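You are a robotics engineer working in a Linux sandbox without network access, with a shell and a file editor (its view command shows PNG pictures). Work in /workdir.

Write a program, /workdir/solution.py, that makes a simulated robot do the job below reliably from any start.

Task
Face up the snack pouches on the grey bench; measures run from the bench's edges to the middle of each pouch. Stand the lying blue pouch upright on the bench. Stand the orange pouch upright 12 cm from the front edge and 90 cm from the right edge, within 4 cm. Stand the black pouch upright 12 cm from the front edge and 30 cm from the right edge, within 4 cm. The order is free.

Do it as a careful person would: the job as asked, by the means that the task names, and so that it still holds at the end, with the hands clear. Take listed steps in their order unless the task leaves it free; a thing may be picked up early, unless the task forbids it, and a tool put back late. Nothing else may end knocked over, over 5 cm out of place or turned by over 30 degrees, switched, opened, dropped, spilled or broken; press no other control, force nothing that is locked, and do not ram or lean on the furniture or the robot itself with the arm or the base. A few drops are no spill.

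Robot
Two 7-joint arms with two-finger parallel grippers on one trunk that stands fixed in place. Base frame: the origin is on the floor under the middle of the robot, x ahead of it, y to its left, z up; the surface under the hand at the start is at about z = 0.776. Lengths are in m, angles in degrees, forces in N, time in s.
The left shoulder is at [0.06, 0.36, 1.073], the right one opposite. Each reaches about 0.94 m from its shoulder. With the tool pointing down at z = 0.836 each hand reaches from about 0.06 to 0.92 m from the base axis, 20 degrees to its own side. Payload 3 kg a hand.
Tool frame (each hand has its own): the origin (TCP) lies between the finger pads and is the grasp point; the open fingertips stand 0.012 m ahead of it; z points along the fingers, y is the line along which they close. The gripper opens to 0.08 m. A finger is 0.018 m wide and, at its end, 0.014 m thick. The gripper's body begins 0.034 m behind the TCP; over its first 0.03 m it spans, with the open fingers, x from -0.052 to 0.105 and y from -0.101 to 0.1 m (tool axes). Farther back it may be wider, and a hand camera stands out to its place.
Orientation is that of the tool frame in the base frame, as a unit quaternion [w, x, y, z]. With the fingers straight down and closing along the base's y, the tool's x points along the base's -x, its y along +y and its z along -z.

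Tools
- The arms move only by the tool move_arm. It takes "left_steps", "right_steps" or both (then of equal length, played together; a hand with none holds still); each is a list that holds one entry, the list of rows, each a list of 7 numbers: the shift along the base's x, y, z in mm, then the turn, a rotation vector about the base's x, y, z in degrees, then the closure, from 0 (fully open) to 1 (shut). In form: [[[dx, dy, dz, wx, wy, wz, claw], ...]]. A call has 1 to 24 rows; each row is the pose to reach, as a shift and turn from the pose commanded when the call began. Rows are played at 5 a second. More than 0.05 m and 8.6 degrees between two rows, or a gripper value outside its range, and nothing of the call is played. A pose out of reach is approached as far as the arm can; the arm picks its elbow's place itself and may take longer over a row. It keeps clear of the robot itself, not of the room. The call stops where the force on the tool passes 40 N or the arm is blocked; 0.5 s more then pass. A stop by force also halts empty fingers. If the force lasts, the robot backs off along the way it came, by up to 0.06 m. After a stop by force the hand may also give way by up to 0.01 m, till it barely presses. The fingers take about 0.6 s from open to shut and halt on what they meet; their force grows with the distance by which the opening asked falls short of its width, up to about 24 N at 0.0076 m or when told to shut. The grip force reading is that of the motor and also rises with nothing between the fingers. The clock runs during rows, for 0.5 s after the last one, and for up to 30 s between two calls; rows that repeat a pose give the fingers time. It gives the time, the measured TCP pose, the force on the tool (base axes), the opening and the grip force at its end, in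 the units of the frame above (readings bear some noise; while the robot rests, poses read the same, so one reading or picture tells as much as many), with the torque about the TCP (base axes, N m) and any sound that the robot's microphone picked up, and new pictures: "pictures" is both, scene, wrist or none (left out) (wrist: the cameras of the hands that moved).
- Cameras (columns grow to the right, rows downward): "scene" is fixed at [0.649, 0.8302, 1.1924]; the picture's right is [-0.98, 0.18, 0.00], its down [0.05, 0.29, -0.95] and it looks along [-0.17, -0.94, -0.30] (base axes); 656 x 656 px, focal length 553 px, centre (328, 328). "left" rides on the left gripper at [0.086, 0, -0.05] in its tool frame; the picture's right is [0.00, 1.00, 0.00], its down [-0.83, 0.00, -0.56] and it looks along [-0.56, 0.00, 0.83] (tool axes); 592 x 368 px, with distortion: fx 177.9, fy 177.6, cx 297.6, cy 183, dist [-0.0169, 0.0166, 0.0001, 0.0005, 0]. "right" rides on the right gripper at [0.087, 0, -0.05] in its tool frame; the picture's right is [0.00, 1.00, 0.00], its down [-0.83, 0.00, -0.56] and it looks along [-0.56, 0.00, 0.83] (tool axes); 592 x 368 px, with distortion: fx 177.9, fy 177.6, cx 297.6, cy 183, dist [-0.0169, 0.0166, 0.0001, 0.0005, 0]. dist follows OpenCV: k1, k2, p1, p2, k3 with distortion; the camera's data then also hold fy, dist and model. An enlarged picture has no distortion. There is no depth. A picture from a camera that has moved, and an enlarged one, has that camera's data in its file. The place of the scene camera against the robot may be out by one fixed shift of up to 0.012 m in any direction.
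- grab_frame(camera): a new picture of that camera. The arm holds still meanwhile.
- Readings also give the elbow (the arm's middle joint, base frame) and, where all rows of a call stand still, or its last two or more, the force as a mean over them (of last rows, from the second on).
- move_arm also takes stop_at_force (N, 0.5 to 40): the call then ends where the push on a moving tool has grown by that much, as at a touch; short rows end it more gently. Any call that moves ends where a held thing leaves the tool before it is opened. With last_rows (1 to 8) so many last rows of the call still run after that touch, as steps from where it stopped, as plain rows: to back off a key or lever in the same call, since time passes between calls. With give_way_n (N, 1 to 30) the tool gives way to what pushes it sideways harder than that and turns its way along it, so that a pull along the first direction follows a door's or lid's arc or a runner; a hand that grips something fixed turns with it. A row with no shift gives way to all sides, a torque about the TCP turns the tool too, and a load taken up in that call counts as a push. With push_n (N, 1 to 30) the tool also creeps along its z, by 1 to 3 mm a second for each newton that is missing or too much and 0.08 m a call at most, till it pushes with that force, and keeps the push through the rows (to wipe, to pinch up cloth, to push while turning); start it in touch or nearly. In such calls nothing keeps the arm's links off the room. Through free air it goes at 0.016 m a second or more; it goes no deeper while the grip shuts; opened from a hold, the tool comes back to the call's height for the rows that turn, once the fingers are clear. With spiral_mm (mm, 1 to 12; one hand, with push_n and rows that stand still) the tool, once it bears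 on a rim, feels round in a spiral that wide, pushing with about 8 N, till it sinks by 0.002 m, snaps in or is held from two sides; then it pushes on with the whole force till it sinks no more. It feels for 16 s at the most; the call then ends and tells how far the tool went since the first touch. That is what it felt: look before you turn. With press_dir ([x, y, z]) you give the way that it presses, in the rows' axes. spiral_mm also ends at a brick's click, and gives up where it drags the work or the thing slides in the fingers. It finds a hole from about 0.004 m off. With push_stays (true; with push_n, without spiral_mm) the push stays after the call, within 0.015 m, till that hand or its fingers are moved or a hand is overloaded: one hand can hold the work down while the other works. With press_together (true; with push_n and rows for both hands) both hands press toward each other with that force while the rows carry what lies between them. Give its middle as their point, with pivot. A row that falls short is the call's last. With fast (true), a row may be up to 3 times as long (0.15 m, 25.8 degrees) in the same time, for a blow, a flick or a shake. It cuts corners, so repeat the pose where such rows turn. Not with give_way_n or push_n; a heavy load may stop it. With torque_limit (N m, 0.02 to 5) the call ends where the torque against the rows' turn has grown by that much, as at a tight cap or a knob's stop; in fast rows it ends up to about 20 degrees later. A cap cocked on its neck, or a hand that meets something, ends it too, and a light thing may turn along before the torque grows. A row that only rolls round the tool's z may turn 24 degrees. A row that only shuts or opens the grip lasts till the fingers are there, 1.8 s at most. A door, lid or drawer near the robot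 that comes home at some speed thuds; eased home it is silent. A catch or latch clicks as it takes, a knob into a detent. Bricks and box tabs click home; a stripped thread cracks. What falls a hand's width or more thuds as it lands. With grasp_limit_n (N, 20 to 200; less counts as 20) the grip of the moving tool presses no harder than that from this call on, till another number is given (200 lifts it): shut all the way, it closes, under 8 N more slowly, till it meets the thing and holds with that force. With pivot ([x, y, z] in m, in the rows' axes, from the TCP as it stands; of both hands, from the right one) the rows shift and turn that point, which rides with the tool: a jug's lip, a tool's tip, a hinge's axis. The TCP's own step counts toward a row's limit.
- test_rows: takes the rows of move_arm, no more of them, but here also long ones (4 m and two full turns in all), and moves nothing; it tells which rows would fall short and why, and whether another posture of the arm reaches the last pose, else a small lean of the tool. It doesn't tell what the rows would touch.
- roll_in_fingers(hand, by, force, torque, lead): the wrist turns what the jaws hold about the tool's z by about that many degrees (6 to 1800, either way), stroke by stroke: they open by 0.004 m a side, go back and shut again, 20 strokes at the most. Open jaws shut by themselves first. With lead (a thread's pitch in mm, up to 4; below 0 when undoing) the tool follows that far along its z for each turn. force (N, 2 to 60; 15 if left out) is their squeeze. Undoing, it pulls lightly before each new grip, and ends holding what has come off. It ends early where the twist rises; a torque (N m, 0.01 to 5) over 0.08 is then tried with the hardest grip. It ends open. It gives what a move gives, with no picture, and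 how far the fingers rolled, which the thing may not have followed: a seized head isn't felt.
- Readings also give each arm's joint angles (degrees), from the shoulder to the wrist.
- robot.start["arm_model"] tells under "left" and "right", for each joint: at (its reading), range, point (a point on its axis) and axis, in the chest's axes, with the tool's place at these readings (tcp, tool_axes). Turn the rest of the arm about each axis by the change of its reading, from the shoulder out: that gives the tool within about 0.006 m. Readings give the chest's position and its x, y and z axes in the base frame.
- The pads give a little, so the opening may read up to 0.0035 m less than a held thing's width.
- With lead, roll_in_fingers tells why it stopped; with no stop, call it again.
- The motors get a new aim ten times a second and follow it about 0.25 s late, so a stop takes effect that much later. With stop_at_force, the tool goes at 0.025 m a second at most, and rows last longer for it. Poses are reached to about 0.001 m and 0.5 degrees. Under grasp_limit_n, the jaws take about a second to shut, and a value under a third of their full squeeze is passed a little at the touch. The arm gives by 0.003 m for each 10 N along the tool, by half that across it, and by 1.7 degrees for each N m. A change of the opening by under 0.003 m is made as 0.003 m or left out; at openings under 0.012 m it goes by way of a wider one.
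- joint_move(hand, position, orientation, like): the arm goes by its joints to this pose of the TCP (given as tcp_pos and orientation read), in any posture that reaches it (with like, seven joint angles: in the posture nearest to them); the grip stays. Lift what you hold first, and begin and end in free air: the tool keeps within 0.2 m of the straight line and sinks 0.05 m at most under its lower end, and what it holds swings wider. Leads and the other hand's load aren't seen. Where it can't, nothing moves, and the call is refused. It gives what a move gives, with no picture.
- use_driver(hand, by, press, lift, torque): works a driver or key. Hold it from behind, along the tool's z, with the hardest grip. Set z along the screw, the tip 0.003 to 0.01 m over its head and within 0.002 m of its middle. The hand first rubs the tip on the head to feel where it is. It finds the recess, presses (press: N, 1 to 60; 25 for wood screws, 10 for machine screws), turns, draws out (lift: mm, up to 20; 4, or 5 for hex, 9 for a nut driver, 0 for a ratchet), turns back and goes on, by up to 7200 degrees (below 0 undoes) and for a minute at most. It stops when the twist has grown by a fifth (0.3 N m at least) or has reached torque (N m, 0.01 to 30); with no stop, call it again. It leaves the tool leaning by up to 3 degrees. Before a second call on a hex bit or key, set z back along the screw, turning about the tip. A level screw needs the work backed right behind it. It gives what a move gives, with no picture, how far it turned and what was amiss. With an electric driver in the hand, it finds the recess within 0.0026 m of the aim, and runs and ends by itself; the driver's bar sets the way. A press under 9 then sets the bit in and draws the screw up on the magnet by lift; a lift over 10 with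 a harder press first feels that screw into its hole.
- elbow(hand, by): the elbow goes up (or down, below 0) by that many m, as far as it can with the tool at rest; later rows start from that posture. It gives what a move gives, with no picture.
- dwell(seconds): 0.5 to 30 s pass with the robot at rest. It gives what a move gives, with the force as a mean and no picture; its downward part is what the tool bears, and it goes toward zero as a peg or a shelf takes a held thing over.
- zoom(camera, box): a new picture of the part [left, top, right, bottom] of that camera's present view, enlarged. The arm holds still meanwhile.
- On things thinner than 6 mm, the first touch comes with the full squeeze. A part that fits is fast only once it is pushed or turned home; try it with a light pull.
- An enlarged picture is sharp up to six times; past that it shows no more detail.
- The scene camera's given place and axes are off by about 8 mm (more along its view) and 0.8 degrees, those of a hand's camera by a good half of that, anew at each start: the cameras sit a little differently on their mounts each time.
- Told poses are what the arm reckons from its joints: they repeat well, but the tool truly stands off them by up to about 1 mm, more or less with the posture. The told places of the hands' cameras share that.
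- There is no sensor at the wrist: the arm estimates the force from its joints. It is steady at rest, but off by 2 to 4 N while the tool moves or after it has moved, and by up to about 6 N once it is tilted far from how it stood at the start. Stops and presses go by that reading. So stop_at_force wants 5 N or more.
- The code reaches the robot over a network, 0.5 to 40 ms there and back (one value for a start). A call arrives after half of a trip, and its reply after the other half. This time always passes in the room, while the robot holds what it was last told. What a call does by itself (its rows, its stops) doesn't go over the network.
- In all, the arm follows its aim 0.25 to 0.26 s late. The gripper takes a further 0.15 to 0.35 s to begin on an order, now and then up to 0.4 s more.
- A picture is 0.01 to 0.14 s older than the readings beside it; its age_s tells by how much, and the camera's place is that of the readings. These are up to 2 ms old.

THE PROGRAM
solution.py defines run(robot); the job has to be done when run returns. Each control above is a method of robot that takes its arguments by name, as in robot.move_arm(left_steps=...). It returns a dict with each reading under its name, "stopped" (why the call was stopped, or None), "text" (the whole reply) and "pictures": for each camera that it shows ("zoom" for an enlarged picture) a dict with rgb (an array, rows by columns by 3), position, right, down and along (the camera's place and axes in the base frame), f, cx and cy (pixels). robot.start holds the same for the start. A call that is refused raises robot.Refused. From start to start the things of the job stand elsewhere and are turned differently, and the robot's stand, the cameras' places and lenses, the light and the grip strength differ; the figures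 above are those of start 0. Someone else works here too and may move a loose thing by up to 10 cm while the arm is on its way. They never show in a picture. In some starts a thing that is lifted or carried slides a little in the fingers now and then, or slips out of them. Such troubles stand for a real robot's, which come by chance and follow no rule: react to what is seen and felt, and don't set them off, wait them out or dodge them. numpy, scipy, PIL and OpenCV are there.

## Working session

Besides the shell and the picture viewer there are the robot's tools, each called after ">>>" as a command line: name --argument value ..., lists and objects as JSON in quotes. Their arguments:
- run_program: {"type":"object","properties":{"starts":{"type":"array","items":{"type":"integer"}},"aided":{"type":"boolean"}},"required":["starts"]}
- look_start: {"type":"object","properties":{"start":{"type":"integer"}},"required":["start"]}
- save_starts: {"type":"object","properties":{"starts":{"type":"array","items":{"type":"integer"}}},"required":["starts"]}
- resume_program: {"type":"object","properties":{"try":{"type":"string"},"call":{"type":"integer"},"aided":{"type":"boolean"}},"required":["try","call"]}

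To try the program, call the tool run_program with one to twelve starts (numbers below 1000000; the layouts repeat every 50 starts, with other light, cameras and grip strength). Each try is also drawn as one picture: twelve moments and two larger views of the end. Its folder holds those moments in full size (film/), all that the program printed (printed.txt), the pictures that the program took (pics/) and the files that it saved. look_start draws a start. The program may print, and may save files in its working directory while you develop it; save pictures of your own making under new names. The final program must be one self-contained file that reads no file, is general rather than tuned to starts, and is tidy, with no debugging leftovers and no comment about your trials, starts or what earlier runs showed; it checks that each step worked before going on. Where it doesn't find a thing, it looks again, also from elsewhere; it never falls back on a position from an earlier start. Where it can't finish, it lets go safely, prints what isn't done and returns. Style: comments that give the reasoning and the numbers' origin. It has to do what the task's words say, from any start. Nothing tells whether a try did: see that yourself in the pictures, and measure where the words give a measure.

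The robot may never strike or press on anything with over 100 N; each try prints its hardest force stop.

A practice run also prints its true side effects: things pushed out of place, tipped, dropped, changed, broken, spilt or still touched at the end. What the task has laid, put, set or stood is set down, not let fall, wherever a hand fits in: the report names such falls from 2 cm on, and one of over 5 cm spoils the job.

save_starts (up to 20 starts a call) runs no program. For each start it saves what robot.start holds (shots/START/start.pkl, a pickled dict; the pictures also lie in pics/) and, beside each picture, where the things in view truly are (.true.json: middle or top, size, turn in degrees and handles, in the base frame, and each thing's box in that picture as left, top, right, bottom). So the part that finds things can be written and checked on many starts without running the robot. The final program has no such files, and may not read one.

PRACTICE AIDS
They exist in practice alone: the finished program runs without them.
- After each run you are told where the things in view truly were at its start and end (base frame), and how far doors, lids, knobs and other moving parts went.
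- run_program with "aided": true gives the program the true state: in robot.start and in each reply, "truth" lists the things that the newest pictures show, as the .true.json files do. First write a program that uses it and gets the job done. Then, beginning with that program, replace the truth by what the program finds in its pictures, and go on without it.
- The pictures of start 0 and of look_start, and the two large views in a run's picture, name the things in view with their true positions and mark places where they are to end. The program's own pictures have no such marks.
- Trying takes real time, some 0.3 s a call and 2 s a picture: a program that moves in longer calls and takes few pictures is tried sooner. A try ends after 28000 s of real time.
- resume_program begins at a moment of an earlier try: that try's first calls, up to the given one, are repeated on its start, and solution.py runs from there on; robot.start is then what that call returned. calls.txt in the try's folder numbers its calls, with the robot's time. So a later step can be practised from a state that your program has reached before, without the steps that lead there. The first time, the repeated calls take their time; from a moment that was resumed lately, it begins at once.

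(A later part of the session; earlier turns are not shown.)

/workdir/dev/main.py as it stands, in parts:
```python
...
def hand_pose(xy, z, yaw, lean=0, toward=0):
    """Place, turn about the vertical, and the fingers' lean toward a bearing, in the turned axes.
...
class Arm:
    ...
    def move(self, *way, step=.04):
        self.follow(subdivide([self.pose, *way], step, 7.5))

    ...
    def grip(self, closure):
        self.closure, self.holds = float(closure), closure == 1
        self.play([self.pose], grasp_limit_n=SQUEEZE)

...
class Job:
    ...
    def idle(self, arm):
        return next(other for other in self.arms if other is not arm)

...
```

View /workdir/runs/094_start129/film.png

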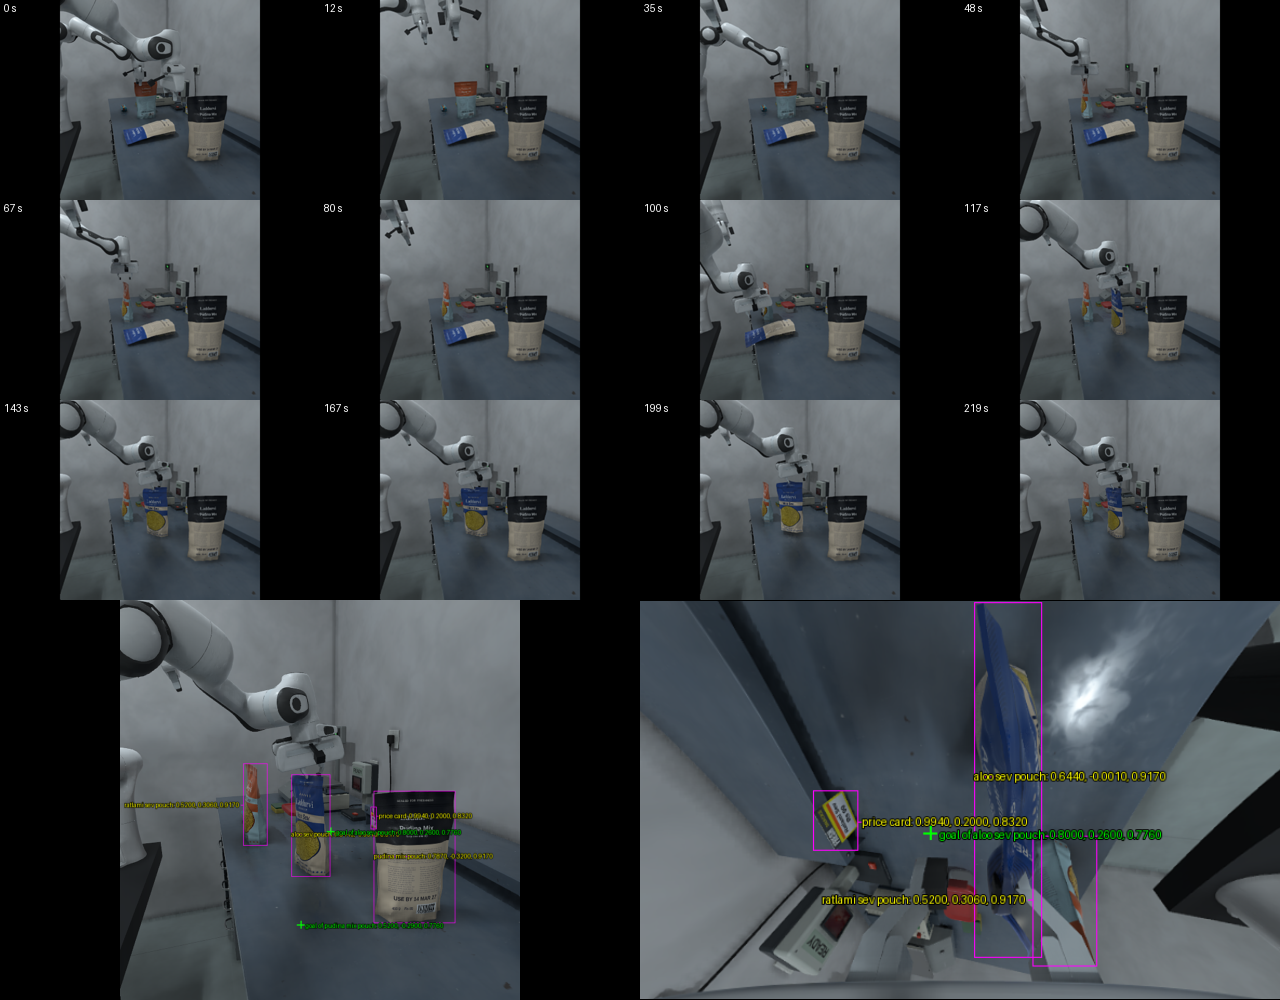

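```bash
cd /workdir && sed -n 44,110p runs/094_start129/calls.txt | paste - - - ; ls runs/094_start129/pics | tr '\n' ' '; ls runs/094_start129; ls dev; cat dev/x_let.py; cat dev/pr.sh; cat dev/x_probe.py
```

```text
44 88.4 s test_rows	45 89.9 s move_arm	46 93.9 s move_arm
47 93.9 s grab_frame	48 95.3 s move_arm	49 98.5 s move_arm
50 100.0 s move_arm	51 100.0 s grab_frame	52 103.2 s move_arm
53 105.6 s move_arm	54 107.3 s move_arm	55 111.1 s move_arm
56 116.6 s move_arm	57 118.0 s move_arm	58 118.7 s move_arm
59 119.4 s move_arm	60 120.2 s move_arm	61 121.4 s move_arm
62 123.1 s move_arm	63 124.2 s move_arm	64 125.8 s move_arm
65 131.1 s move_arm	66 136.0 s move_arm	67 136.1 s grab_frame
68 137.8 s move_arm	69 137.8 s grab_frame	70 143.5 s move_arm
71 144.2 s move_arm	72 145.4 s move_arm	73 146.5 s move_arm
74 147.5 s move_arm	75 148.6 s move_arm	76 149.7 s move_arm
77 155.1 s move_arm	78 159.8 s move_arm	79 159.9 s grab_frame
80 161.6 s move_arm	81 161.6 s grab_frame	82 167.4 s move_arm
83 168.1 s move_arm	84 169.2 s move_arm	85 174.6 s move_arm
86 179.3 s move_arm	87 179.4 s grab_frame	88 181.2 s move_arm
89 181.2 s grab_frame	90 187.0 s move_arm	91 187.7 s move_arm
92 189.1 s move_arm	93 194.4 s move_arm	94 199.4 s move_arm
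95 199.4 s grab_frame	96 201.2 s move_arm	97 201.2 s grab_frame
98 207.1 s move_arm	99 207.8 s move_arm	100 209.3 s move_arm
101 210.9 s move_arm	102 210.9 s grab_frame	103 212.7 s move_arm
104 212.7 s grab_frame	105 218.5 s move_arm	106 219.2 s move_arm
000_left.json 000_left.png 000_right.json 000_right.png 000_scene.json 000_scene.png 004_left.json 004_left.png 005_right.json 005_right.png 009_right.json 009_right.png 014_left.json 014_left.png 015_right.json 015_right.png 020_right.json 020_right.png 023_right.json 023_right.png 044_right.json 044_right.png 046_right.json 046_right.png 049_left.json 049_left.png 050_right.json 050_right.png 056_right.json 056_right.png 061_right.json 061_right.png 066_right.json 066_right.png 086_left.json 086_left.png 088_left.json 088_left.png 100_left.json 100_left.png 102_left.json 102_left.png 110_left.json 110_left.png 112_left.json 112_left.png 120_left.json 120_left.png 122_left.json 122_left.png 128_left.json 128_left.png 130_left.json 130_left.png calls.txt
film
film.png
pics
printed.txt
solution.py
arc.py
c2.py
c3.py
c68.py
corner.py
crop.py
data.py
debug.py
drift_eval.py
e1.py
e10.py
e11.py
e2.py
e3.py
e4.py
e5.py
e6.py
e7.py
e8.py
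e9.py
ev.sh
geo.py
grips.py
last.sh
lib.py
main.py
main_v1.py
main_v2.py
main_v3.py
main_v4.py
main_v5.py
main_v6.py
main_v6_midedit.py
main_v7.py
main_v8.py
main_v9.py
mn.sh
offline.py
pm.py
pr.sh
relf.py
rp.py
rs.sh
see.py
sheet.py
sheet0.png
sheet1.png
sheet2.png
sheet2.py
show.py
split.py
st.sh
t1.py
t10.py
t11.py
t12.py
t2.py
t3.py
t4.py
t5.py
t6.py
t7.py
t8.py
t9.py
tab.py
v.png
w.png
x_blue.py
x_corner.py
x_cycle.py
x_gap.py
x_hook.py
x_let.py
x_man.py
x_probe.py
x_rel.py
x_topple.py
x_touch.py
x_zoom.py
z.png
zs.py


def run(robot):
    job = Job(robot)
    arm = min(job.arms, key=lambda a: a.position[2]); arm.closure = 1.
    pose = arm.pose
    near = min((x for x in robot.grab_frame(camera=job.idle(arm).side)['truth'] if 'pouch' in x['name']), key=lambda x: np.hypot(*(np.array(x['centre'][:2]) - pose[:2])))
    arm.load = Pouch({'aloo': 'blue', 'pudi': 'black', 'ratl': 'orange'}[near['name'][:4]], STANDING, np.zeros(2), 180 - pose[3])
    real = Job.hooked; n = [0]; drift = View.drift; last = [0]
    def dr(self, *a):
        last[0] = drift(self, *a); return last[0]
    View.drift = dr
    def hk(self, arm, pouch):
        r = real(self, arm, pouch); n[0] += 1
        t = [x for x in robot.grab_frame(camera=job.idle(arm).side)['truth'] if x['name'] == near['name']][0]
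        print('test', n[0], r, round(last[0], 3), np.round((arm.pose[:3] - pose[:3]) * 1000), np.round((np.array(t['centre'][:2]) - pose[:2]) * 1000), t['centre'][2])
        return r or n[0] <= FALSE_ALARMS
    Job.hooked = hk
    try: job.let_go(arm)
    except Hooked as e: print(e); return
    arm.withdraw(OBLIQUE[0]); print(arm.opening)
cat dev/main.py dev/x_probe.py > solution.py; echo "XY = ${2:-None}" >> solution.py; echo "WHAT = '''$1'''" >> solution.py


def run(robot):
    side = min(('left', 'right'), key=lambda s: robot.start[s + '_tcp_pos'][2])
    arm = Arm(robot, side); arm.closure = float(np.clip(1 - arm.opening / .08, 0, 1))
    p0 = arm.pose; S = PINCH_Z - .004
    xy = np.array(XY if XY else p0[:2]); yaw = p0[3]
    def tell(tag):
        r = robot.grab_frame(camera='left' if side == 'right' else 'right')
        t = min((x for x in r['truth'] if 'pouch' in x['name']), key=lambda x: np.hypot(*(np.array(x['centre'][:2]) - xy)))
        print(f"{tag}: hand {np.round((arm.position[:2]-xy)*1000).astype(int).tolist()} {arm.position[2]:.3f} w {arm.opening} Fz {arm.upward_force} pouch {np.round((np.array(t['centre'][:2])-xy)*1000).astype(int).tolist()} z {t['centre'][2]} top {t.get('top_z', t.get('foot_top_z'))}")
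        return t['centre'][2]
    def P(dx=0, dy=0, z=S, dyaw=0, lean=None, toward=0):
        if lean is None: return np.array([*(xy + (dx, dy)), z, yaw + dyaw, *p0[4:]])
        return hand_pose(xy + (dx, dy), z, yaw + dyaw, lean, toward)
    def mv(*w, step=.01): arm.move(*w, step=step); tell('mv')
    def gr(c): arm.grip(c); tell('grip')
    def pic(name, cam=None, box=None):
        from PIL import Image
        cam = cam or side
        r = robot.zoom(camera=cam, box=box)['pictures']['zoom'] if box else robot.grab_frame(camera=cam)['pictures'][cam]
        Image.fromarray(r['rgb']).save(name + '.png')
    print(np.round(p0, 3)); tell('start')
    exec(WHAT, {**globals(), **locals()})
```

```bash
cd /workdir && cat dev/x_zoom.py dev/x_hook.py | head -120; sh dev/pr.sh "
pic('a0'); pic('a1', box=[230,180,400,350])
other = Arm(robot, 'left')
for i,(dx,dy,yw,tw) in enumerate(((.0,.20,-90,-90),)):
    other.move(hand_pose(xy+(dx,.26), 1.25, 0), hand_pose(xy+(dx,.24), 1.17, -90, 35, -90))
    pic('b%d'%i, 'left')
"
```

```text
def run(robot):
    from PIL import Image
    ims = []
    r = robot.zoom(camera='right', box=[197, 170, 397, 330]); ims.append(r['pictures']['zoom']['rgb'])
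    arm = Arm(robot, 'right'); left = Arm(robot, 'left')
    print(arm.pose, arm.opening)
    left.move(hand_pose((.47, .05), 1.16, -90, 0)); left.move(hand_pose((.47, -.03), 1.10, -90, 20, -90))
    v = left.look(); u, w = v.project(*np.array([arm.position]).T); u, w = int(u[0]), int(w[0]); print(u, w)
    r = robot.zoom(camera='left', box=[u - 50, w - 40, u + 50, w + 40]); ims.append(r['pictures']['zoom']['rgb'])
    Image.fromarray(np.hstack([cv2.resize(i, (700, 560))[::-1, ::-1] for i in ims])).save('hook.png')


def run(robot):
    job = Job(robot)
    arm = min(job.arms, key=lambda a: a.position[2]); arm.closure = 1.
    idle = job.idle(arm); pose = arm.pose
    pouch = Pouch('black', STANDING, pose[:2], 180)
    before = idle.look()
    for dz in (.03, .04, .05):
        arm.move(at_height(pose, pose[2] + dz), step=.01)
        r = robot.grab_frame(camera=idle.side)
        t = min((x for x in r['truth'] if 'pouch' in x['name']), key=lambda x: np.hypot(*(np.array(x['centre'][:2]) - pose[:2])))
        print(dz, t['centre'], round(idle.look().drift(before, pouch), 3))
```

>>> resume_program --try "094_start129" --call 66 --aided true

```text
start 129: the program ran to its end; ended at 142 s after 5 calls; force stops 0; side effects: aloo fallen is still touched; picture: runs/095_start129/film.png
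truly, at the start (base frame, m): aloo sev pouch middle [0.599, -0.02, 0.814], turned -90.0 degrees; filling bench top [0.8, 0.26, 0.776], turned -90.0 degrees; ratlami sev pouch middle [0.673, 0.31, 0.917], turned -179.0 degrees; pudina mix pouch middle [0.787, -0.32, 0.917], turned 166.0 degrees; lid middle [0.725, 0.465, 0.835], turned -88.0 degrees; food box middle [0.725, 0.465, 0.806], turned -88.0 degrees; vanilla round pack middle [0.52, 0.55, 0.798], turned -90.0 degrees
truly, at the end (base frame, m): aloo sev pouch middle [0.632, 0.002, 0.942]; filling bench top [0.8, 0.26, 0.776], turned -90.0 degrees; ratlami sev pouch middle [0.52, 0.306, 0.917]; pudina mix pouch middle [0.787, -0.32, 0.917], turned 166.0 degrees; lid middle [0.725, 0.465, 0.835], turned -88.0 degrees; food box middle [0.725, 0.465, 0.806], turned -88.0 degrees
truly, parts that move: print key slides from 0 (shut) to 3 (open) mm: -0 at the start, -0 to -0 on the way, -0 at the end; scanner clear key slides from 0 (shut) to 3 (open) mm: -0 at the start, -0 to -0 on the way, -0 at the end; label printer switch slides from 0 (shut) to 12 (open) mm: 12 at the start, 12 to 12 on the way, 12 at the end
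[ 6.6200e-01  8.0000e-03  1.1000e+00  8.8210e+01 -1.0384e+01 -3.2500e-01]
start: hand [0, 0] 1.100 w 0.0604 Fz -4.0 pouch [-31, -9] z 0.943 top 1.097
```

```bash
cd /workdir && python3 - <<'E'
from PIL import Image
import glob
d='runs/095_start129/'
print(glob.glob(d+'*.png'))
ims=[Image.open(d+n+'.png').convert('RGB') for n in ('a0','a1','b0')]
print([i.size for i in ims])
W=Image.new('RGB',(1400,1000))
W.paste(ims[0].resize((700,435)),(0,0)); W.paste(ims[2].resize((700,435)),(700,0)); W.paste(ims[1].resize((560,560)),(0,440))
W.save('dev/v.png')
E
```

```text
['runs/095_start129/a1.png', 'runs/095_start129/a0.png', 'runs/095_start129/b0.png', 'runs/095_start129/film.png']
[(592, 368), (592, 373), (592, 368)]
```

View /workdir/dev/v.png

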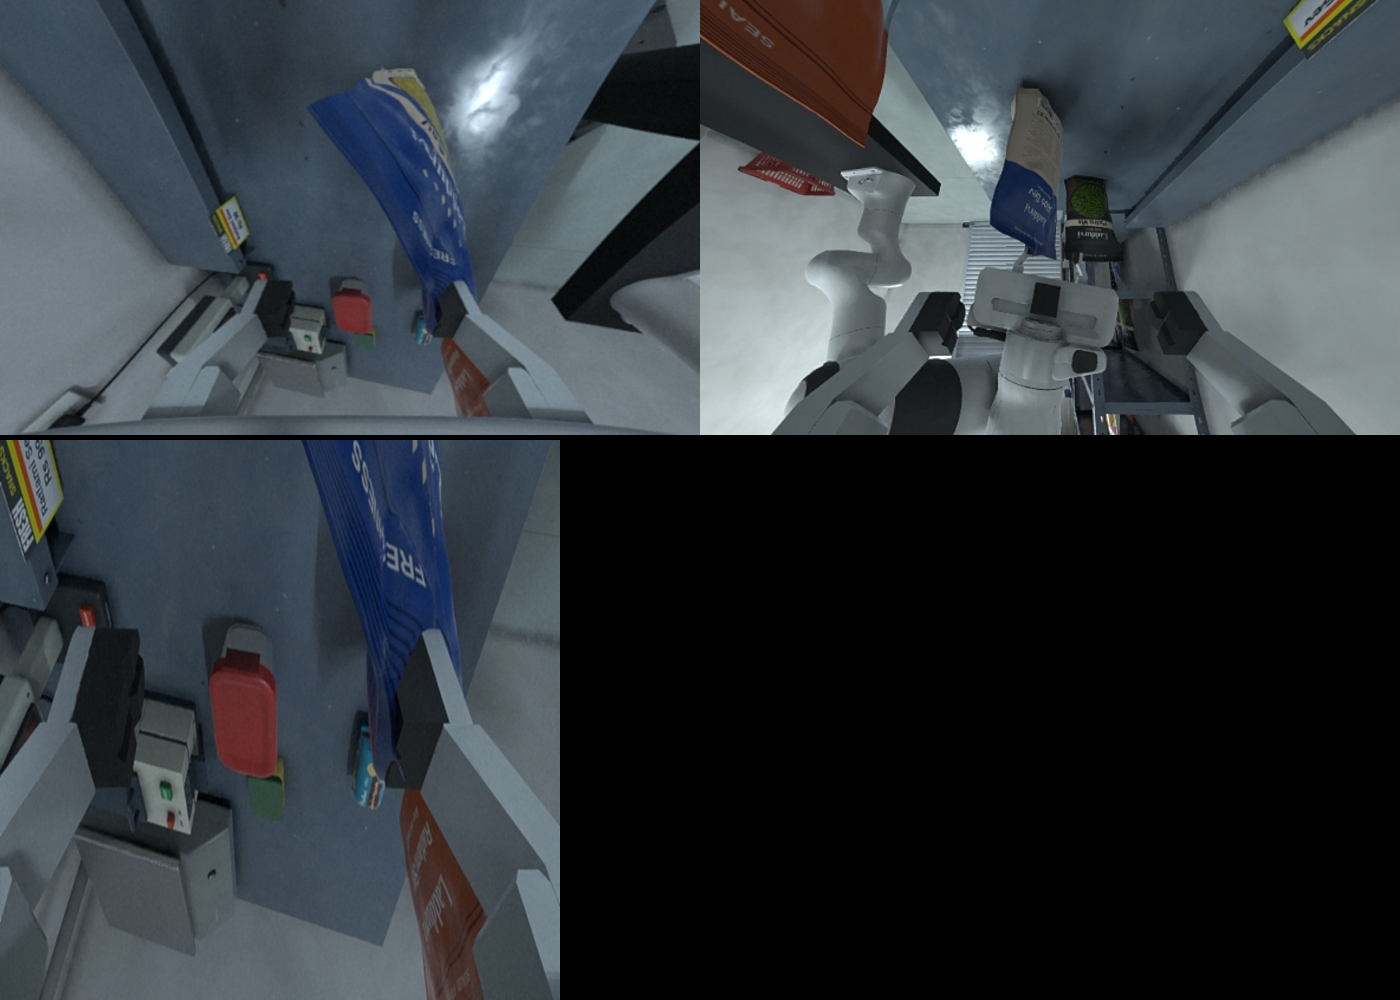

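```bash
cd /workdir && cat dev/debug.py | head -80; ls runs | sed 's/_start.*//' | uniq -c | awk '{printf "%s:%s ", $2, $1}'; echo; grep -il "hook" runs/*/printed.txt | head -30
```

```text
# ======== dev logging ========
import pickle as _pk
_LOG=[]; _T=[0]; _TR=[None]; _EV=[]
def _short(t):
    o=[]
    for x in t or []:
        if 'pouch' in x['name']: o.append(f"{x['name'][:4]} {x['centre']} top {x.get('top_z',x.get('foot_top_z',[0,0])[1])}")
    return ' | '.join(o)
def _ev(*a):
    with open('events.txt','a') as f: print(f"{_T[0]:6.1f}",*a,file=f)
_note=Arm.note
def _n(self,reply):
    _note(self,reply); _T[0]=reply['t']; self.q=reply[self.side+'_joint angles']; self.F=reply[self.side+'_ft_force']; self.M=reply[self.side+'_moment']
    _ev('   ',self.side[0],np.round(self.pose,3).tolist(),'F',self.F,'w',self.opening,self.squeeze,'q',np.round(self.q).astype(int).tolist()+self.M,(reply.get('stopped') or '')[:90],_short(reply.get('truth')))
Arm.note=_n
def _look(self):
    r=self.robot.grab_frame(camera=self.side); pic=r['pictures'][self.side]
    _LOG.append(dict(tag=f"{_T[0]:.0f}s",cam=self.side,pic=pic,truth=r.get('truth'),position=self.position,quat=self.turn.as_quat(),opening=self.opening))
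    _pk.dump(_LOG,open('log.pkl','wb')); _ev('look',len(_LOG)-1,self.side,_short(r.get('truth')))
    view=View(pic,self); self.first_view=self.first_view or view
    return view
Arm.look=_look
def _ps(p): return None if p is None else f"{p.colour} {p.state} {np.round(p.xy,3).tolist()} {p.yaw:.0f} b {p.bend} fit {p.fit:.2f} sc {p.score:.3f}"
_find=find
def find(*a,**k):
    p=_find(*a,**k); _ev('find',_ps(p)); return p
def _wrap(cls,name,fmt=None):
    f=getattr(cls,name)
    if isinstance(cls.__dict__[name],staticmethod): f=(lambda f0:lambda self,*a,**k:f0(*a,**k))(f)
    def g(self,*a,**k):
        _ev('>',name)
        try: r=f(self,*a,**k)
        except Setback as e: _ev('SETBACK',name,e); raise
        if fmt: _ev('<',name,fmt(self,r,*a))
        return r
    setattr(cls,name,g)
_wrap(Job,'find_corner',lambda s,r:r)
_wrap(Job,'next_plan',lambda s,r:r and (r.arm.side,r.pouch.colour,round(r.room,3),round(r.cost,2),np.round(r.way[1],3).tolist(),np.round(r.way[-1],3).tolist()))
for _k in('survey','set_down','let_go','carry','stand_up','recover'): _wrap(Job,_k)
_wrap(Arm,'pinch'); _wrap(Arm,'reaches',lambda s,r,w:r)
_wrap(Job,'confirm'); _wrap(View,'drift',lambda s,r,*a:round(r,3))
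002:1 004:1 005:1 006:1 007:1 008:3 009:2 010:2 011:12 012:1 013:1 014:12 015:1 016:1 017:3 018:12 019:1 020:10 021:12 022:12 023:12 024:11 025:12 026:12 027:12 028:12 029:1 030:1 031:1 032:1 033:1 034:1 035:1 036:1 037:1 038:1 039:12 040:1 041:1 042:12 043:12 044:1 045:1 046:1 047:1 048:1 049:1 050:1 051:12 052:10 053:3 054:1 055:1 056:1 057:1 058:1 059:1 060:1 061:1 062:12 063:1 064:1 065:1 066:1 067:10 068:1 069:1 070:1 071:1 072:1 073:1 074:1 075:1 076:1 077:1 078:1 079:1 080:1 081:1 082:1 083:1 084:1 085:1 086:1 087:1 088:1 089:1 090:1 091:1 092:1 093:12 094:12 095:1 
runs/039_start1/printed.txt
runs/039_start100/printed.txt
runs/039_start102/printed.txt
runs/039_start108/printed.txt
runs/039_start20/printed.txt
runs/039_start28/printed.txt
runs/039_start74/printed.txt
runs/039_start75/printed.txt
runs/039_start76/printed.txt
runs/039_start78/printed.txt
runs/088_start74/printed.txt
runs/094_start129/printed.txt
```

```bash
cd /workdir && cat dev/x_cycle.py; cat dev/x_rel.py | head -60; for d in runs/039_start74 runs/028_start108; do echo $d; cut -c1-200 $d/printed.txt | sed -n 1,200p | grep -n -i -E "set|down|let|hook" | head -12; done
```

```text
SQUEEZE = 200
def run(robot):
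    job = Job(robot)
    def truth(arm, key='pudi'):
        T = robot.grab_frame(camera=job.idle(arm).side)['truth']
        return next((x for x in T if x['name'][:4] == key), None)
    job.corner = job.find_corner(); job.survey()
    plan = job.best_plan(job.pouches['black'])
    arm = plan.arm; goal = job.place('black')
    real = Job.hooked; notes = []; last = [None]
    def hooked(self, arm, pouch, z):
        r = real(self, arm, pouch, z); t = last[0] = truth(arm)
        d = np.round((np.array(t['centre'][:2]) - pouch.xy) * 1000).astype(int)
        notes.append(f"{'H' if r else 'f'}{d[0]}" + ('' if r == (t.get('top_z', 0) > 1.064) else f"!{t['centre'][2]}/{t.get('top_z')}"))
        return r
    Job.hooked = hooked
    yaw = plan.way[-1][3]; out = []
    for k in range(8):
        notes.clear()
        try:
            if k == 0: job.carry(plan)
            else:
                t = last[0]
                if t['centre'][2] < .9: out.append('TOPPLED'); break
                xy = np.array(t['centre'][:2]); arm.closure = 0.
                arm.move(at_height(arm.pose, HOVER_Z + .01), hand_pose(xy, HOVER_Z + .01, yaw), hand_pose(xy, PINCH_Z, yaw), step=.02)
                arm.pinch('black', 180)
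                arm.move(hand_pose(xy, CARRY_Z, yaw), hand_pose(goal + (.03, 0), CARRY_Z, yaw + 25), hand_pose(goal + (.03, 0), CARRY_Z, yaw), step=.012)
                job.set_down(arm); job.let_go(arm)
        except Setback as e:
            notes.append('SB'); job.recover(arm); last[0] = truth(arm)
        except Hooked as e:
            out.append(' '.join(notes) + ' STUCK'); break
        out.append(' '.join(notes))
    print(' | '.join(out))


def run(robot):
    side = min(('left', 'right'), key=lambda s: robot.start[s + '_tcp_pos'][2])
    arm = Arm(robot, side); arm.closure = 1.
    pose = arm.pose
    def tell(tag):
        r = robot.dwell(seconds=.5) if tag == 'end' else None
        r = robot.grab_frame(camera='left' if side == 'right' else 'right')
        t = min((x for x in r['truth'] if 'pouch' in x['name']), key=lambda x: np.hypot(*(np.array(x['centre'][:2]) - pose[:2])))
        print(f"{tag:6s} hand {np.round((arm.pose[:3]-pose[:3])*1000).astype(int)} Fz {arm.upward_force} pouch {np.round((np.array(t['centre'][:2])-pose[:2])*1000).astype(int)} z {t['centre'][2]} top {t.get('top_z', t.get('foot_top_z'))}")
    tell('start')
    for step in STRATEGY:
        if step[0] == 'g': arm.grip(step[1])
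        if step[0] == 'm': arm.move(pose + [step[1], 0, step[2], 0, 0, 0], step=.01)
        if step[0] == 'z': arm.move(at_height(pose, step[2]) + [step[1], 0, 0, 0, 0, 0], step=.01)
        tell(step[0] + str(step[1]))
    tell('end')
runs/039_start74
1:HOOKED ['F [-15, -2] 0.939', 'F [-14, -27] 0.939', 'F [-13, -2] 0.941', 'F [-14, -29] 0.942', 'F [-14, -1] 0.941', 'F [-16, -26] 0.942', 'F [-14, -2] 0.94', 'F [-16, -27] 0.941']
runs/028_start108
```

```bash
cd /workdir && for f in runs/039_start*/printed.txt runs/042_start*/printed.txt runs/043_start*/printed.txt; do echo "$f: $(cut -c1-260 $f | head -3 | tr '\n' ' ')"; done | cut -c1-300 | head -40; echo; cat runs/088_start74/printed.txt; sed -n '60,95p' runs/039_start74/calls.txt | paste - - - -; grep -n "def run" -A40 runs/039_start74/solution.py | tail -50
```

```text
runs/039_start1/printed.txt: HOOKED ['F [-10, -1] 0.941', 'F [-15, -26] 0.944', 'F [-16, -3] 0.946', 'F [-16, -32] 0.949', 'F [-11, 4] 0.954', 'F [-15, -26] 0.956', 'F [-13, -1] 0.954', 'F [-17, -27] 0.955'] 
runs/039_start100/printed.txt: HOOKED ['F [-13, -14] 0.944', 'F [-9, -41] 0.947', 'F [-9, 3] 0.943', 'F [-16, -29] 0.944', 'F [-10, 0] 0.943', 'F [-15, -28] 0.944', 'F [-4, -4] 0.952', 'F [-7, -28] 0.954'] 
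runs/039_start102/printed.txt: 3 0.0012 ['F [-32, -15] 0.917', 'free [-32, -15] 0.917'] HOOKED ['F [-12, -4] 0.938', 'F [-14, -25] 0.941', 'F [-15, 1] 0.945', 'F [-13, -28] 0.946', 'F [-17, -8] 0.954', 'F [-17, -38] 0.957', 'F [-10, -2] 0.946', 'F [-14, -28] 0.948'] 
runs/039_start108/printed.txt: HOOKED ['F [-12, 7] 0.942', 'F [-20, -20] 0.945', 'F [-12, -12] 0.949', 'F [-20, -31] 0.945', 'F [-18, -3] 0.937', 'F [-14, -32] 0.939', 'F [-14, -9] 0.951', 'F [13, -7] 0.917'] 
runs/039_start20/printed.txt: 0 0.0015 ['F [-9, 9] 0.95', 'F [-22, 22] 0.917', 'free [-21, 24] 0.917'] HOOKED ['F [-15, 1] 0.953', 'F [-20, -29] 0.953', 'F [-11, 0] 0.945', 'F [-10, -26] 0.949', 'F [-17, 3] 0.946', 'F [-13, -25] 0.95', 'F [-13, 5] 0.955', 'F [-11, -22] 0.957'] 
runs/039_start21/printed.txt: 2 0.0006 ['F [-18, 2] 0.94', 'F [-17, -32] 0.941', 'free [-23, -7] 0.916'] 6 0.0016 ['F [-25, 2] 0.94', 'F [-13, -27] 0.941', 'F [-21, 13] 0.951', 'F [-23, -28] 0.947', 'F [0, -1] 0.939', 'F [36, 38] 0.916', 'free [29, 37] 0.917'] end [0.595, -0.186, 0.917] 
runs/039_start25/printed.txt: 0 0.0016 ['stopped in row 1 (right hand):', 'free [-4, -3] 0.916'] 1 0.0012 ['F [-11, 0] 0.955', 'F [-7, -29] 0.956', 'F [-19, 5] 0.939', 'F [-10, -25] 0.94', 'free [-19, 0] 0.917'] 3 0.0 ['F [-9, -9] 0.945', 'F [-13, -36] 0.944', 'free [-51, 3] 0.917'] 
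runs/039_start28/printed.txt: HOOKED ['F [-22, 8] 0.948', 'F [-15, -23] 0.948', 'F [-14, 3] 0.95', 'F [-19, -24] 0.951', 'F [-14, 6] 0.95', 'F [-21, -23] 0.951', 'F [-18, 7] 0.95', 'F [-17, -22] 0.952'] 
runs/039_start74/printed.txt: HOOKED ['F [-15, -2] 0.939', 'F [-14, -27] 0.939', 'F [-13, -2] 0.941', 'F [-14, -29] 0.942', 'F [-14, -1] 0.941', 'F [-16, -26] 0.942', 'F [-14, -2] 0.94', 'F [-16, -27] 0.941'] 
runs/039_start75/printed.txt: HOOKED ['F [-21, 7] 0.945', 'F [-15, -26] 0.945', 'F [-20, -10] 0.951', 'F [-25, -38] 0.953', 'F [-18, -10] 0.952', 'F [-18, -42] 0.954', 'F [-18, -13] 0.952', 'F [-21, -39] 0.953'] 
runs/039_start76/printed.txt: Traceback (most recent call last):   File "<frozen runpy>", line 203, in _run_module_as_main   File "<frozen runpy>", line 88, in _run_code 
runs/039_start78/printed.txt: 0 0.0008 ['F [-9, 8] 0.952', 'F [-8, -20] 0.956', 'F [-9, 1] 0.917', 'free [-5, 1] 0.917'] 1 0.0003 ['F [-14, 11] 0.951', 'F [-11, -14] 0.952', 'F [-42, 14] 0.917', 'free [-47, 12] 0.917'] HOOKED ['F [-17, -13] 0.951', 'F [-14, -41] 0.954', 'F [-14, -4] 0.948', 'F [-21,
runs/042_start1/printed.txt: H-7!0.917/1.059 f-5 | f-7 | f-12!0.943/1.1 | f-20 | f-10 | f-5 | H-22 f-43 | f-3 
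runs/042_start100/printed.txt: f-4 | f-8 | f-5 | H-8 f-14 | H-4!0.917/1.059 f-5 | SB f1 | SB f0 | SB f-6 
runs/042_start102/printed.txt: H-52!0.917/1.06 f-52 | H-12 H-60 H-24 H-67 H-16 STUCK 
runs/042_start108/printed.txt: f-4 | H-18 H-69 H-29 H-69 H-12 STUCK 
runs/042_start20/printed.txt: f-10 | f-5 | H-14 H-59 H-21 H-66 H-15 STUCK 
runs/042_start21/printed.txt: f-5 | f-31!0.934/1.085 | H-48!0.917/1.059 f-50 | f-3 | f-1 | f-19!0.939/1.097 | f-7 | f-19 
runs/042_start25/printed.txt: f-4 | f-6 | H-14 H-66 H-30 H-76 H-19 STUCK 
runs/042_start28/printed.txt: f0 | f-7 | f-37 | H-24!0.917/1.059 f-27 | f-8 | f-7 | H-14 H-66 H-28 f-85!0.937/1.078 | f-18 
runs/042_start74/printed.txt: f-4 | f-2 | f-7 | f-5 | f-9 | f-8 | f-4 | f-7 
runs/042_start75/printed.txt: f-3 | H-10 H-59 H-22 H-65 H-11 STUCK 
runs/042_start76/printed.txt: f-7 | f-7 | f1 | f-3 | f-5 | H-16 H-66 H-24 H-68 H-17 STUCK 
runs/042_start78/printed.txt: f-25 | H-21 H-71 H-29 H-81 H-20 STUCK 
runs/043_start1/printed.txt: g6 w17/13 N21/21 z56 f-7 | g10 w16/13 N21/21 z27 f-5 | g0 w16/13 N21/21 z28 f-8 | g6 w16/0 N21/26 z53 f-33 | g10 w16/0 N21/27 z36 f-3 | g0 w16/0 N21/26 z82 f-12 SB slip| g6 w16/15 N21/21 z53 f-6 |  
runs/043_start100/printed.txt: g10 w15/13 N23/23 z38 f-6 | g0 w15/13 N22/21 z27 f-7 | g6 w15/9 N22/37 z42 f-3 | g10 w15/13 N22/21 z27 f-7 | g0 w15/13 N22/21 z33 f-7 | g6 w15/4 N22/34 z32 f-7 | g10 w15/0 N22/33 z42 f-7 |  
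runs/043_start102/printed.txt: g10 w12/0 N26/21 z48 f-7 | g0 w16/12 N26/25 z33 f-5 | g6 w16/12 N26/26 z38 f-8 | g10 w16/8 N26/27 z32 f-7 | g0 w16/8 N26/26 z32 f-8 | g6 w16/12 N21/21 z33 f-5 | g10 w16/12 N21/20 z28 f-6 |  
runs/043_start108/printed.txt: g6 w15/15 N22/22 z37 f-7 | g10 w15/14 N22/22 z32 f-6 | g0 w15/13 N22/21 z37 f-8 | g6 w15/13 N22/22 z33 f-4 | g10 w15/11 N22/22 z34 f-4 | g0 w15/8 N22/22 z28 f-5 | g6 w15/8 N22/22 z28 f-5 |  
runs/043_start20/printed.txt: g6 w15/0 N22/28 z43 f-3 | g10 w15/11 N22/22 z32 f-10 | g0 w15/8 N22/35 z33 f-1 | g6 w15/0 N19/27 z36 f-5 | g10 w15/11 N22/22 z38 f-5 | g0 w15/11 N21/21 z43 f-6 | g6 w15/4 N22/34 z28 f-4 |  
runs/043_start21/printed.txt: g10 w19/16 N21/20 z48 f-6 | g0 w16/13 N21/21 z28 f-5 | g6 w16/0 N21/32 z43 f-5 | g10 w16/0 N21/27 z38 f-7 | g0 w16/13 N22/22 z22 f-8 | g6 w16/0 N21/35 z32 f-3 | g10 w16/13 N21/20 z29 f-8 |  
runs/043_start25/printed.txt: g0 w20/0 N22/33 z52 f-17 | g6 w16/12 N22/23 z37 f-6 | g10 w16/12 N22/21 z28 f-7 | g0 w12/8 N42/41 z36 f-3 | g6 w16/12 N23/22 z28 f-6 | g10 w16/12 N22/21 z32 f-7 | g0 w16/16 N22/22 z36 f-7 |  
runs/043_start28/printed.txt: g6 w9/3 N37/41 z33 f-7 | g10 w12/0 N41/33 z39 f-11 | g0 w15/12 N22/20 z33 f-7 | g6 w15/12 N22/22 z28 f-9 | g10 w15/0 N22/32 z33 f-6 | g0 w15/15 N21/22 z36 f-4 | g6 w15/0 N21/29 z32 f-5 |  
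runs/043_start74/printed.txt: g0 w18/18 N21/22 z42 f-4 | g6 w10/3 N43/44 z27 f-5 | g10 w18/14 N23/23 z58 f-4 | g0 w18/18 N22/22 z33 f-9 | g6 w18/0 N23/34 z38 f-4 | g10 w18/7 N23/43 z31 f-9 | g0 w10/10 N42/21 z52 f-8 |  
runs/043_start75/printed.txt: g0 w14/12 N28/28 z32 f-5 | g6 w14/11 N28/28 z32 f-7 | g10 w14/10 N28/28 z27 f-6 | g0 w14/0 N28/21 z38 f-7 | g6 w14/11 N28/27 z33 f-9 | g10 w14/13 N28/28 z34 f-6 | g0 w16/10 N27/26 z22 f-7 |  
runs/043_start76/printed.txt: g10 w15/13 N23/23 z47 f-6 | g0 w15/4 N23/43 z33 f-6 | g6 w11/11 N43/22 z48 f-5 | g10 w15/13 N22/23 z32 f-7 | g0 w15/13 N23/23 z42 f-5 | g6 w15/6 N23/43 z28 f-6 | g10 w15/13 N22/21 z42 f-7 |  
runs/043_start78/printed.txt: g0 w17/0 N23/34 z47 f-3 | g6 w17/14 N23/23 z32 f-5 | g10 w17/11 N22/21 z38 f-5 | g0 w14/14 N21/23 z38 f-6 | g6 w17/3 N23/50 z39 f-5 | g10 w17/14 N23/22 z28 f-8 | g0 w17/0 N23/33 z44 f-3 |  

test 1 True 0.048 [ 0. 50. 64.] [-35.  49.] 0.943
test 2 True 0.048 [-1. 51. 63.] [-34.  46.] 0.944
test 3 True 0.048 [-0. 50. 63.] [-45.  47.] 0.942
test 4 True 0.048 [ 1. 50. 62.] [-46.  46.] 0.941
the black pouch stands, but stays hooked on the right hand
60 85.4 s move_arm	61 86.9 s move_arm	62 88.0 s move_arm	63 88.1 s grab_frame
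64 90.1 s move_arm	65 90.1 s grab_frame	66 90.5 s grab_frame	67 90.5 s grab_frame
68 91.9 s move_arm	69 91.9 s grab_frame	70 92.3 s grab_frame	71 94.9 s move_arm
72 96.0 s move_arm	73 98.1 s move_arm	74 99.4 s move_arm	75 99.4 s grab_frame
76 101.6 s move_arm	77 101.6 s grab_frame	78 102.0 s grab_frame	79 102.0 s grab_frame
80 103.4 s move_arm	81 103.4 s grab_frame	82 103.8 s grab_frame	83 106.4 s move_arm
84 107.3 s move_arm	85 110.0 s move_arm	86 111.3 s move_arm	87 111.3 s grab_frame
88 113.5 s move_arm	89 113.5 s grab_frame	90 113.9 s grab_frame	91 113.9 s grab_frame
92 115.2 s move_arm	93 115.2 s grab_frame	94 115.6 s grab_frame	95 118.3 s move_arm
793:def run(robot):
794-    job = Job(robot)
795-    try:
796-        try:
797-            job.work()
798-        except robot.Refused as refusal:
799-            print(f"The robot refused a call: {refusal}")
800-            for arm in job.arms:
801-                job.recover(arm)
802-                arm.withdraw(OBLIQUE[0])
803-    except Hooked as trouble:
804-        print(f"Stopped: {trouble}.")
805-    job.report()
806-
807-
808-SQUEEZE = 200
809:def run(robot):
810-    job = Job(robot)
811-    job.look_from(STEEP); job.look_from(OBLIQUE[0])
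812-    def truth(arm, key):
813-        T = robot.grab_frame(camera=job.idle(arm).side)['truth']
814-        return next((x for x in T if x['name'][:4] == key), None)
815-    job.corner = job.find_corner(); job.survey()
816-    plan = job.best_plan(job.pouches['black']); job.carry(plan)
817-    arm = plan.arm; goal = job.place('black')
818-    real = Job.follows; notes = []
819-    def follows(self, arm, pouch, pose):
820-        r = real(self, arm, pouch, pose)
821-        if r or notes:
822-            t = truth(arm, 'pudi'); notes.append(f"{'F' if r else 'free'} {np.round((np.array(t['centre'][:2]) - pouch.xy) * 1000).astype(int).tolist()} {t['centre'][2]}")
823-        return r
824-    Job.follows = follows
825-    yaw = plan.way[-1][3]
826-    for k in range(9):
827-        t = truth(arm, 'pudi')
828-        if t['centre'][2] < .9: print('TOPPLED', t['centre']); return
829-        xy = np.array(t['centre'][:2]); notes.clear()
830-        try:
831-            arm.closure = 0.
832-            arm.move(at_height(arm.pose, HOVER_Z + .01), hand_pose(xy, HOVER_Z + .01, yaw), hand_pose(xy, PINCH_Z, yaw), step=.02)
833-            arm.pinch('black', 180)
834-            arm.move(hand_pose(xy, CARRY_Z, yaw), hand_pose(goal + (.03, 0), CARRY_Z, yaw + 25), hand_pose(goal + (.03, 0), CARRY_Z, yaw), step=.012)
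835-            w = arm.opening
836-            job.set_down(arm); job.let_go(arm)
837-        except Setback as e:
838-            notes.append(str(e)[:30]); job.recover(arm)
839-        except Hooked as e:
840-            print('HOOKED', notes); return
841-        if notes: print(k, w, notes)
842-    print('end', truth(arm, 'pudi')['centre'])
```

```bash
cd /workdir && cat > dev/x_free.py <<'E'


def run(robot):
    job = Job(robot)
    arm = min(job.arms, key=lambda a: a.position[2]); arm.closure = float(np.clip(1 - arm.opening / .08, 0, 1))
    p0 = arm.pose; xy = p0[:2].copy(); yaw = p0[3]
    def truth():
        r = robot.grab_frame(camera=job.idle(arm).side)
        return min((x for x in r['truth'] if 'pouch' in x['name']), key=lambda x: np.hypot(*(np.array(x['centre'][:2]) - xy)))
    def tell(tag):
        t = truth()
        print(f"  {tag}: hand {np.round((arm.position[:2]-xy)*1000).astype(int).tolist()} {arm.position[2]:.3f} w {arm.opening} Fz {arm.upward_force} pouch {np.round((np.array(t['centre'][:2])-xy)*1000).astype(int).tolist()} z {t['centre'][2]} top {t.get('top_z', t.get('foot_top_z'))} turn {t.get('turned', t.get('turn'))}")
        return t
    S = 1.055; C = 1.10
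    def P(z=S, dx=0, dy=0, dyaw=0, lean=None, toward=0):
        if lean is None: return np.array([*(xy + (dx, dy)), z, yaw + dyaw, *p0[4:]])
        return hand_pose(xy + (dx, dy), z, yaw + dyaw, lean, toward)
    def mv(*w, step=.004): arm.move(*w, step=step)
    def gr(c): arm.grip(c)
    def back():
        arm.closure = .75; mv(P(C), P(S))
    tell('start')
    for name, code in SEQ:
        print(name)
        back()
        try: exec(code, {**globals(), **locals()})
        except Setback as e: print('  SB', e)
        t = tell('end')
        if t['centre'][2] < .921: print('FREE' if t['centre'][2] > .9 else 'TOPPLED'); return
E
cat > dev/fr.sh <<'E'
cat dev/main.py dev/x_free.py > solution.py; cat >> solution.py
E
sh dev/fr.sh <<'E'
SEQ = [
 ('down', "mv(P(S-.03)); tell('down'); gr(.25); tell('open'); mv(P(C), step=.002)"),
 ('leanalong+', "gr(.5); mv(P(S+.015), P(S+.015, lean=35, toward=90)); tell('lean'); mv(P(C, lean=35, toward=90), step=.002); tell('up'); mv(P(C))"),
 ('leanalong-', "gr(.5); mv(P(S+.015), P(S+.015, lean=35, toward=-90)); tell('lean'); mv(P(C, lean=35, toward=-90), step=.002); tell('up'); mv(P(C))"),
 ('leanacross+', "gr(.25); mv(P(S+.015, dx=.02), P(S+.015, dx=.02, lean=40, toward=0)); tell('lean'); mv(P(C, lean=40, toward=0), step=.002); tell('up'); mv(P(C))"),
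 ('twist+', "gr(.5); mv(P(S-.005), P(S-.005, dyaw=50)); tell('tw'); mv(P(C, dyaw=50), step=.002); tell('up'); mv(P(C))"),
 ('twist-', "gr(.5); mv(P(S-.005), P(S-.005, dyaw=-50)); tell('tw'); mv(P(C, dyaw=-50), step=.002); tell('up'); mv(P(C))"),
 ('repinch', "mv(P(S-.02)); gr(1); gr(1); tell('shut'); gr(.8); gr(.25); mv(P(C), step=.002)"),
]
E
```

```text
(no output)
```

>>> resume_program --try "094_start129" --call 66 --aided true

```text
start 129: the program ran to its end; ended at 236 s after 59 calls; force stops 0; side effects: none; picture: runs/096_start129/film.png
truly, at the start (base frame, m): aloo sev pouch middle [0.599, -0.02, 0.814], turned -90.0 degrees; filling bench top [0.8, 0.26, 0.776], turned -90.0 degrees; ratlami sev pouch middle [0.673, 0.31, 0.917], turned -179.0 degrees; pudina mix pouch middle [0.787, -0.32, 0.917], turned 166.0 degrees; lid middle [0.725, 0.465, 0.835], turned -88.0 degrees; food box middle [0.725, 0.465, 0.806], turned -88.0 degrees; vanilla round pack middle [0.52, 0.55, 0.798], turned -90.0 degrees
truly, at the end (base frame, m): aloo sev pouch middle [0.642, -0.013, 0.916]; filling bench top [0.8, 0.26, 0.776], turned -90.0 degrees; ratlami sev pouch middle [0.52, 0.306, 0.917]; pudina mix pouch middle [0.787, -0.32, 0.917], turned 166.0 degrees
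  start: hand [0, 0] 1.100 w 0.0604 Fz -4.0 pouch [-31, -9] z 0.943 top 1.097 turn None
down
  down: hand [0, 0] 1.026 w 0.0192 Fz 2.3 pouch [-20, -18] z 0.913 top 1.057 turn None
  open: hand [-1, 0] 1.026 w 0.0593 Fz 2.4 pouch [-30, -19] z 0.912 top 1.054 turn None
  end: hand [-1, 0] 1.099 w 0.0597 Fz -4.9 pouch [-36, -7] z 0.941 top 1.096 turn None
leanalong+
  lean: hand [0, 0] 1.069 w 0.0399 Fz -2.0 pouch [-27, -7] z 0.921 top 1.079 turn None
  up: hand [0, 0] 1.099 w 0.0401 Fz -4.4 pouch [-29, 7] z 0.945 top 1.106 turn None
  end: hand [0, -1] 1.101 w 0.0401 Fz -4.4 pouch [-22, -7] z 0.94 top 1.098 turn None
leanalong-
  lean: hand [0, 1] 1.070 w 0.0403 Fz -3.2 pouch [-15, -7] z 0.923 top 1.078 turn None
  SB the right hand fell short
  end: hand [-2, -2] 1.085 w 0.0403 Fz -4.0 pouch [-25, -18] z 0.935 top 1.092 turn None
leanacross+
  lean: hand [20, 0] 1.070 w 0.0604 Fz 1.0 pouch [-10, -13] z 0.916 top 1.062 turn None
  up: hand [1, 0] 1.099 w 0.0605 Fz -2.2 pouch [-18, -8] z 0.925 top 1.08 turn None
  end: hand [0, 1] 1.101 w 0.0604 Fz -3.4 pouch [-34, -7] z 0.941 top 1.096 turn None
twist+
  tw: hand [-1, 0] 1.050 w 0.0398 Fz 0.6 pouch [-21, -23] z 0.915 top 1.052 turn None
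  up: hand [0, 0] 1.100 w 0.0399 Fz -5.2 pouch [-9, -23] z 0.943 top 1.098 turn None
  end: hand [0, 0] 1.100 w 0.0399 Fz -4.1 pouch [-24, -7] z 0.938 top 1.1 turn None
twist-
  tw: hand [0, 0] 1.050 w 0.0399 Fz 1.1 pouch [-18, -3] z 0.917 top 1.069 turn None
  up: hand [0, 0] 1.099 w 0.0401 Fz -4.5 pouch [-18, 13] z 0.941 top 1.098 turn None
  end: hand [0, 0] 1.100 w 0.0401 Fz -4.7 pouch [-20, -7] z 0.939 top 1.098 turn None
repinch
  shut: hand [0, 0] 1.035 w 0.0003 Fz 0.8 pouch [-18, -15] z 0.914 top 1.047 turn None
  end: hand [0, 0] 1.100 w 0.06 Fz -0.3 pouch [-20, -21] z 0.916 top 1.057 turn None
FREE
```

```bash
cd /workdir && for d in 042_start102 042_start108 042_start20 042_start25 042_start75 042_start76 042_start78 039_start1 039_start100 039_start28 039_start74 039_start75; do echo $d $(tail -1 runs/$d/calls.txt); done; python3 - <<'E'
import re
s=open('/workdir/dev/x_free.py').read()
s=s.replace("""    tell('start')
""","""    tell('start')
    arm.closure = .5; mv(P(1.11)); t = tell('hang')
    if t['centre'][2] < .921: print('NOT HOOKED'); return
    S = 1.11 - (t['centre'][2] - .917) - .019; print('S', S)
""").replace("def P(z=S,","def P(z,")
open('/workdir/dev/x_free.py','w').write(s)
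E
sh dev/fr.sh <<'E'
SEQ = 4 * [
 ('repinch', "mv(P(S-.02)); gr(1); gr(1); tell('shut'); gr(.8); gr(.25); mv(P(C), step=.002)"),
]
E
```

```text
042_start102 103 126.5 s move_arm
042_start108 89 109.9 s move_arm
042_start20 113 134.0 s move_arm
042_start25 113 131.4 s move_arm
042_start75 95 117.0 s move_arm
042_start76 161 181.1 s move_arm
042_start78 98 119.0 s move_arm
039_start1 148 174.4 s move_arm
039_start100 107 127.5 s move_arm
039_start28 169 195.3 s move_arm
039_start74 109 133.6 s move_arm
039_start75 161 181.2 s move_arm
```

>>> resume_program --try "094_start129" --call 66 --aided true

```text
start 129: the program ran to its end; ended at 156 s after 13 calls; force stops 0; side effects: none; picture: runs/097_start129/film.png
truly, at the start (base frame, m): aloo sev pouch middle [0.599, -0.02, 0.814], turned -90.0 degrees; filling bench top [0.8, 0.26, 0.776], turned -90.0 degrees; ratlami sev pouch middle [0.673, 0.31, 0.917], turned -179.0 degrees; pudina mix pouch middle [0.787, -0.32, 0.917], turned 166.0 degrees; lid middle [0.725, 0.465, 0.835], turned -88.0 degrees; food box middle [0.725, 0.465, 0.806], turned -88.0 degrees; vanilla round pack middle [0.52, 0.55, 0.798], turned -90.0 degrees
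truly, at the end (base frame, m): aloo sev pouch middle [0.641, -0.022, 0.916]; filling bench top [0.8, 0.26, 0.776], turned -90.0 degrees; ratlami sev pouch middle [0.52, 0.306, 0.917]; pudina mix pouch middle [0.787, -0.32, 0.917], turned 166.0 degrees
  start: hand [0, 0] 1.100 w 0.0604 Fz -4.0 pouch [-31, -9] z 0.943 top 1.097 turn None
  hang: hand [0, 0] 1.109 w 0.042 Fz -3.0 pouch [-21, -9] z 0.953 top 1.107 turn None
S 1.0550000000000004
repinch
  shut: hand [0, 0] 1.036 w 0.0012 Fz 0.9 pouch [-14, -19] z 0.915 top 1.058 turn None
  end: hand [0, 0] 1.100 w 0.0604 Fz 1.1 pouch [-21, -30] z 0.916 top 1.058 turn None
FREE
```

>>> resume_program --try "042_start108" --call 89 --aided true

```text
start 108: the program ran to its end; ended at 141 s after 13 calls; force stops 0; side effects: none; picture: runs/098_start108/film.png
truly, at the start (base frame, m): aloo sev pouch middle [0.549, 0.03, 0.814], turned -90.0 degrees; filling bench top [0.75, 0.31, 0.776], turned -90.0 degrees; ratlami sev pouch middle [0.725, 0.265, 0.917], turned 172.0 degrees; pudina mix pouch middle [0.708, -0.386, 0.917], turned 161.0 degrees; lid middle [0.675, 0.515, 0.835], turned -88.0 degrees; food box middle [0.675, 0.515, 0.806], turned -88.0 degrees; vanilla round pack middle [0.47, 0.6, 0.798], turned -90.0 degrees
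truly, at the end (base frame, m): aloo sev pouch middle [0.549, 0.03, 0.814], turned -90.0 degrees; ratlami sev pouch middle [0.725, 0.265, 0.917], turned 172.0 degrees; pudina mix pouch middle [0.474, -0.225, 0.917]
  start: hand [0, 0] 1.027 w 0.0798 Fz 4.1 pouch [-36, 0] z 0.914 top 1.063 turn None
  hang: hand [0, -1] 1.108 w 0.0398 Fz -4.3 pouch [-23, 3] z 0.975 top 1.122 turn None
S 1.0330000000000001
repinch
  shut: hand [0, 1] 1.016 w 0.0013 Fz 5.1 pouch [-11, 3] z 0.913 top 1.055 turn None
  end: hand [0, 0] 1.100 w 0.0596 Fz -0.1 pouch [-24, 10] z 0.917 top 1.059 turn None
FREE
```

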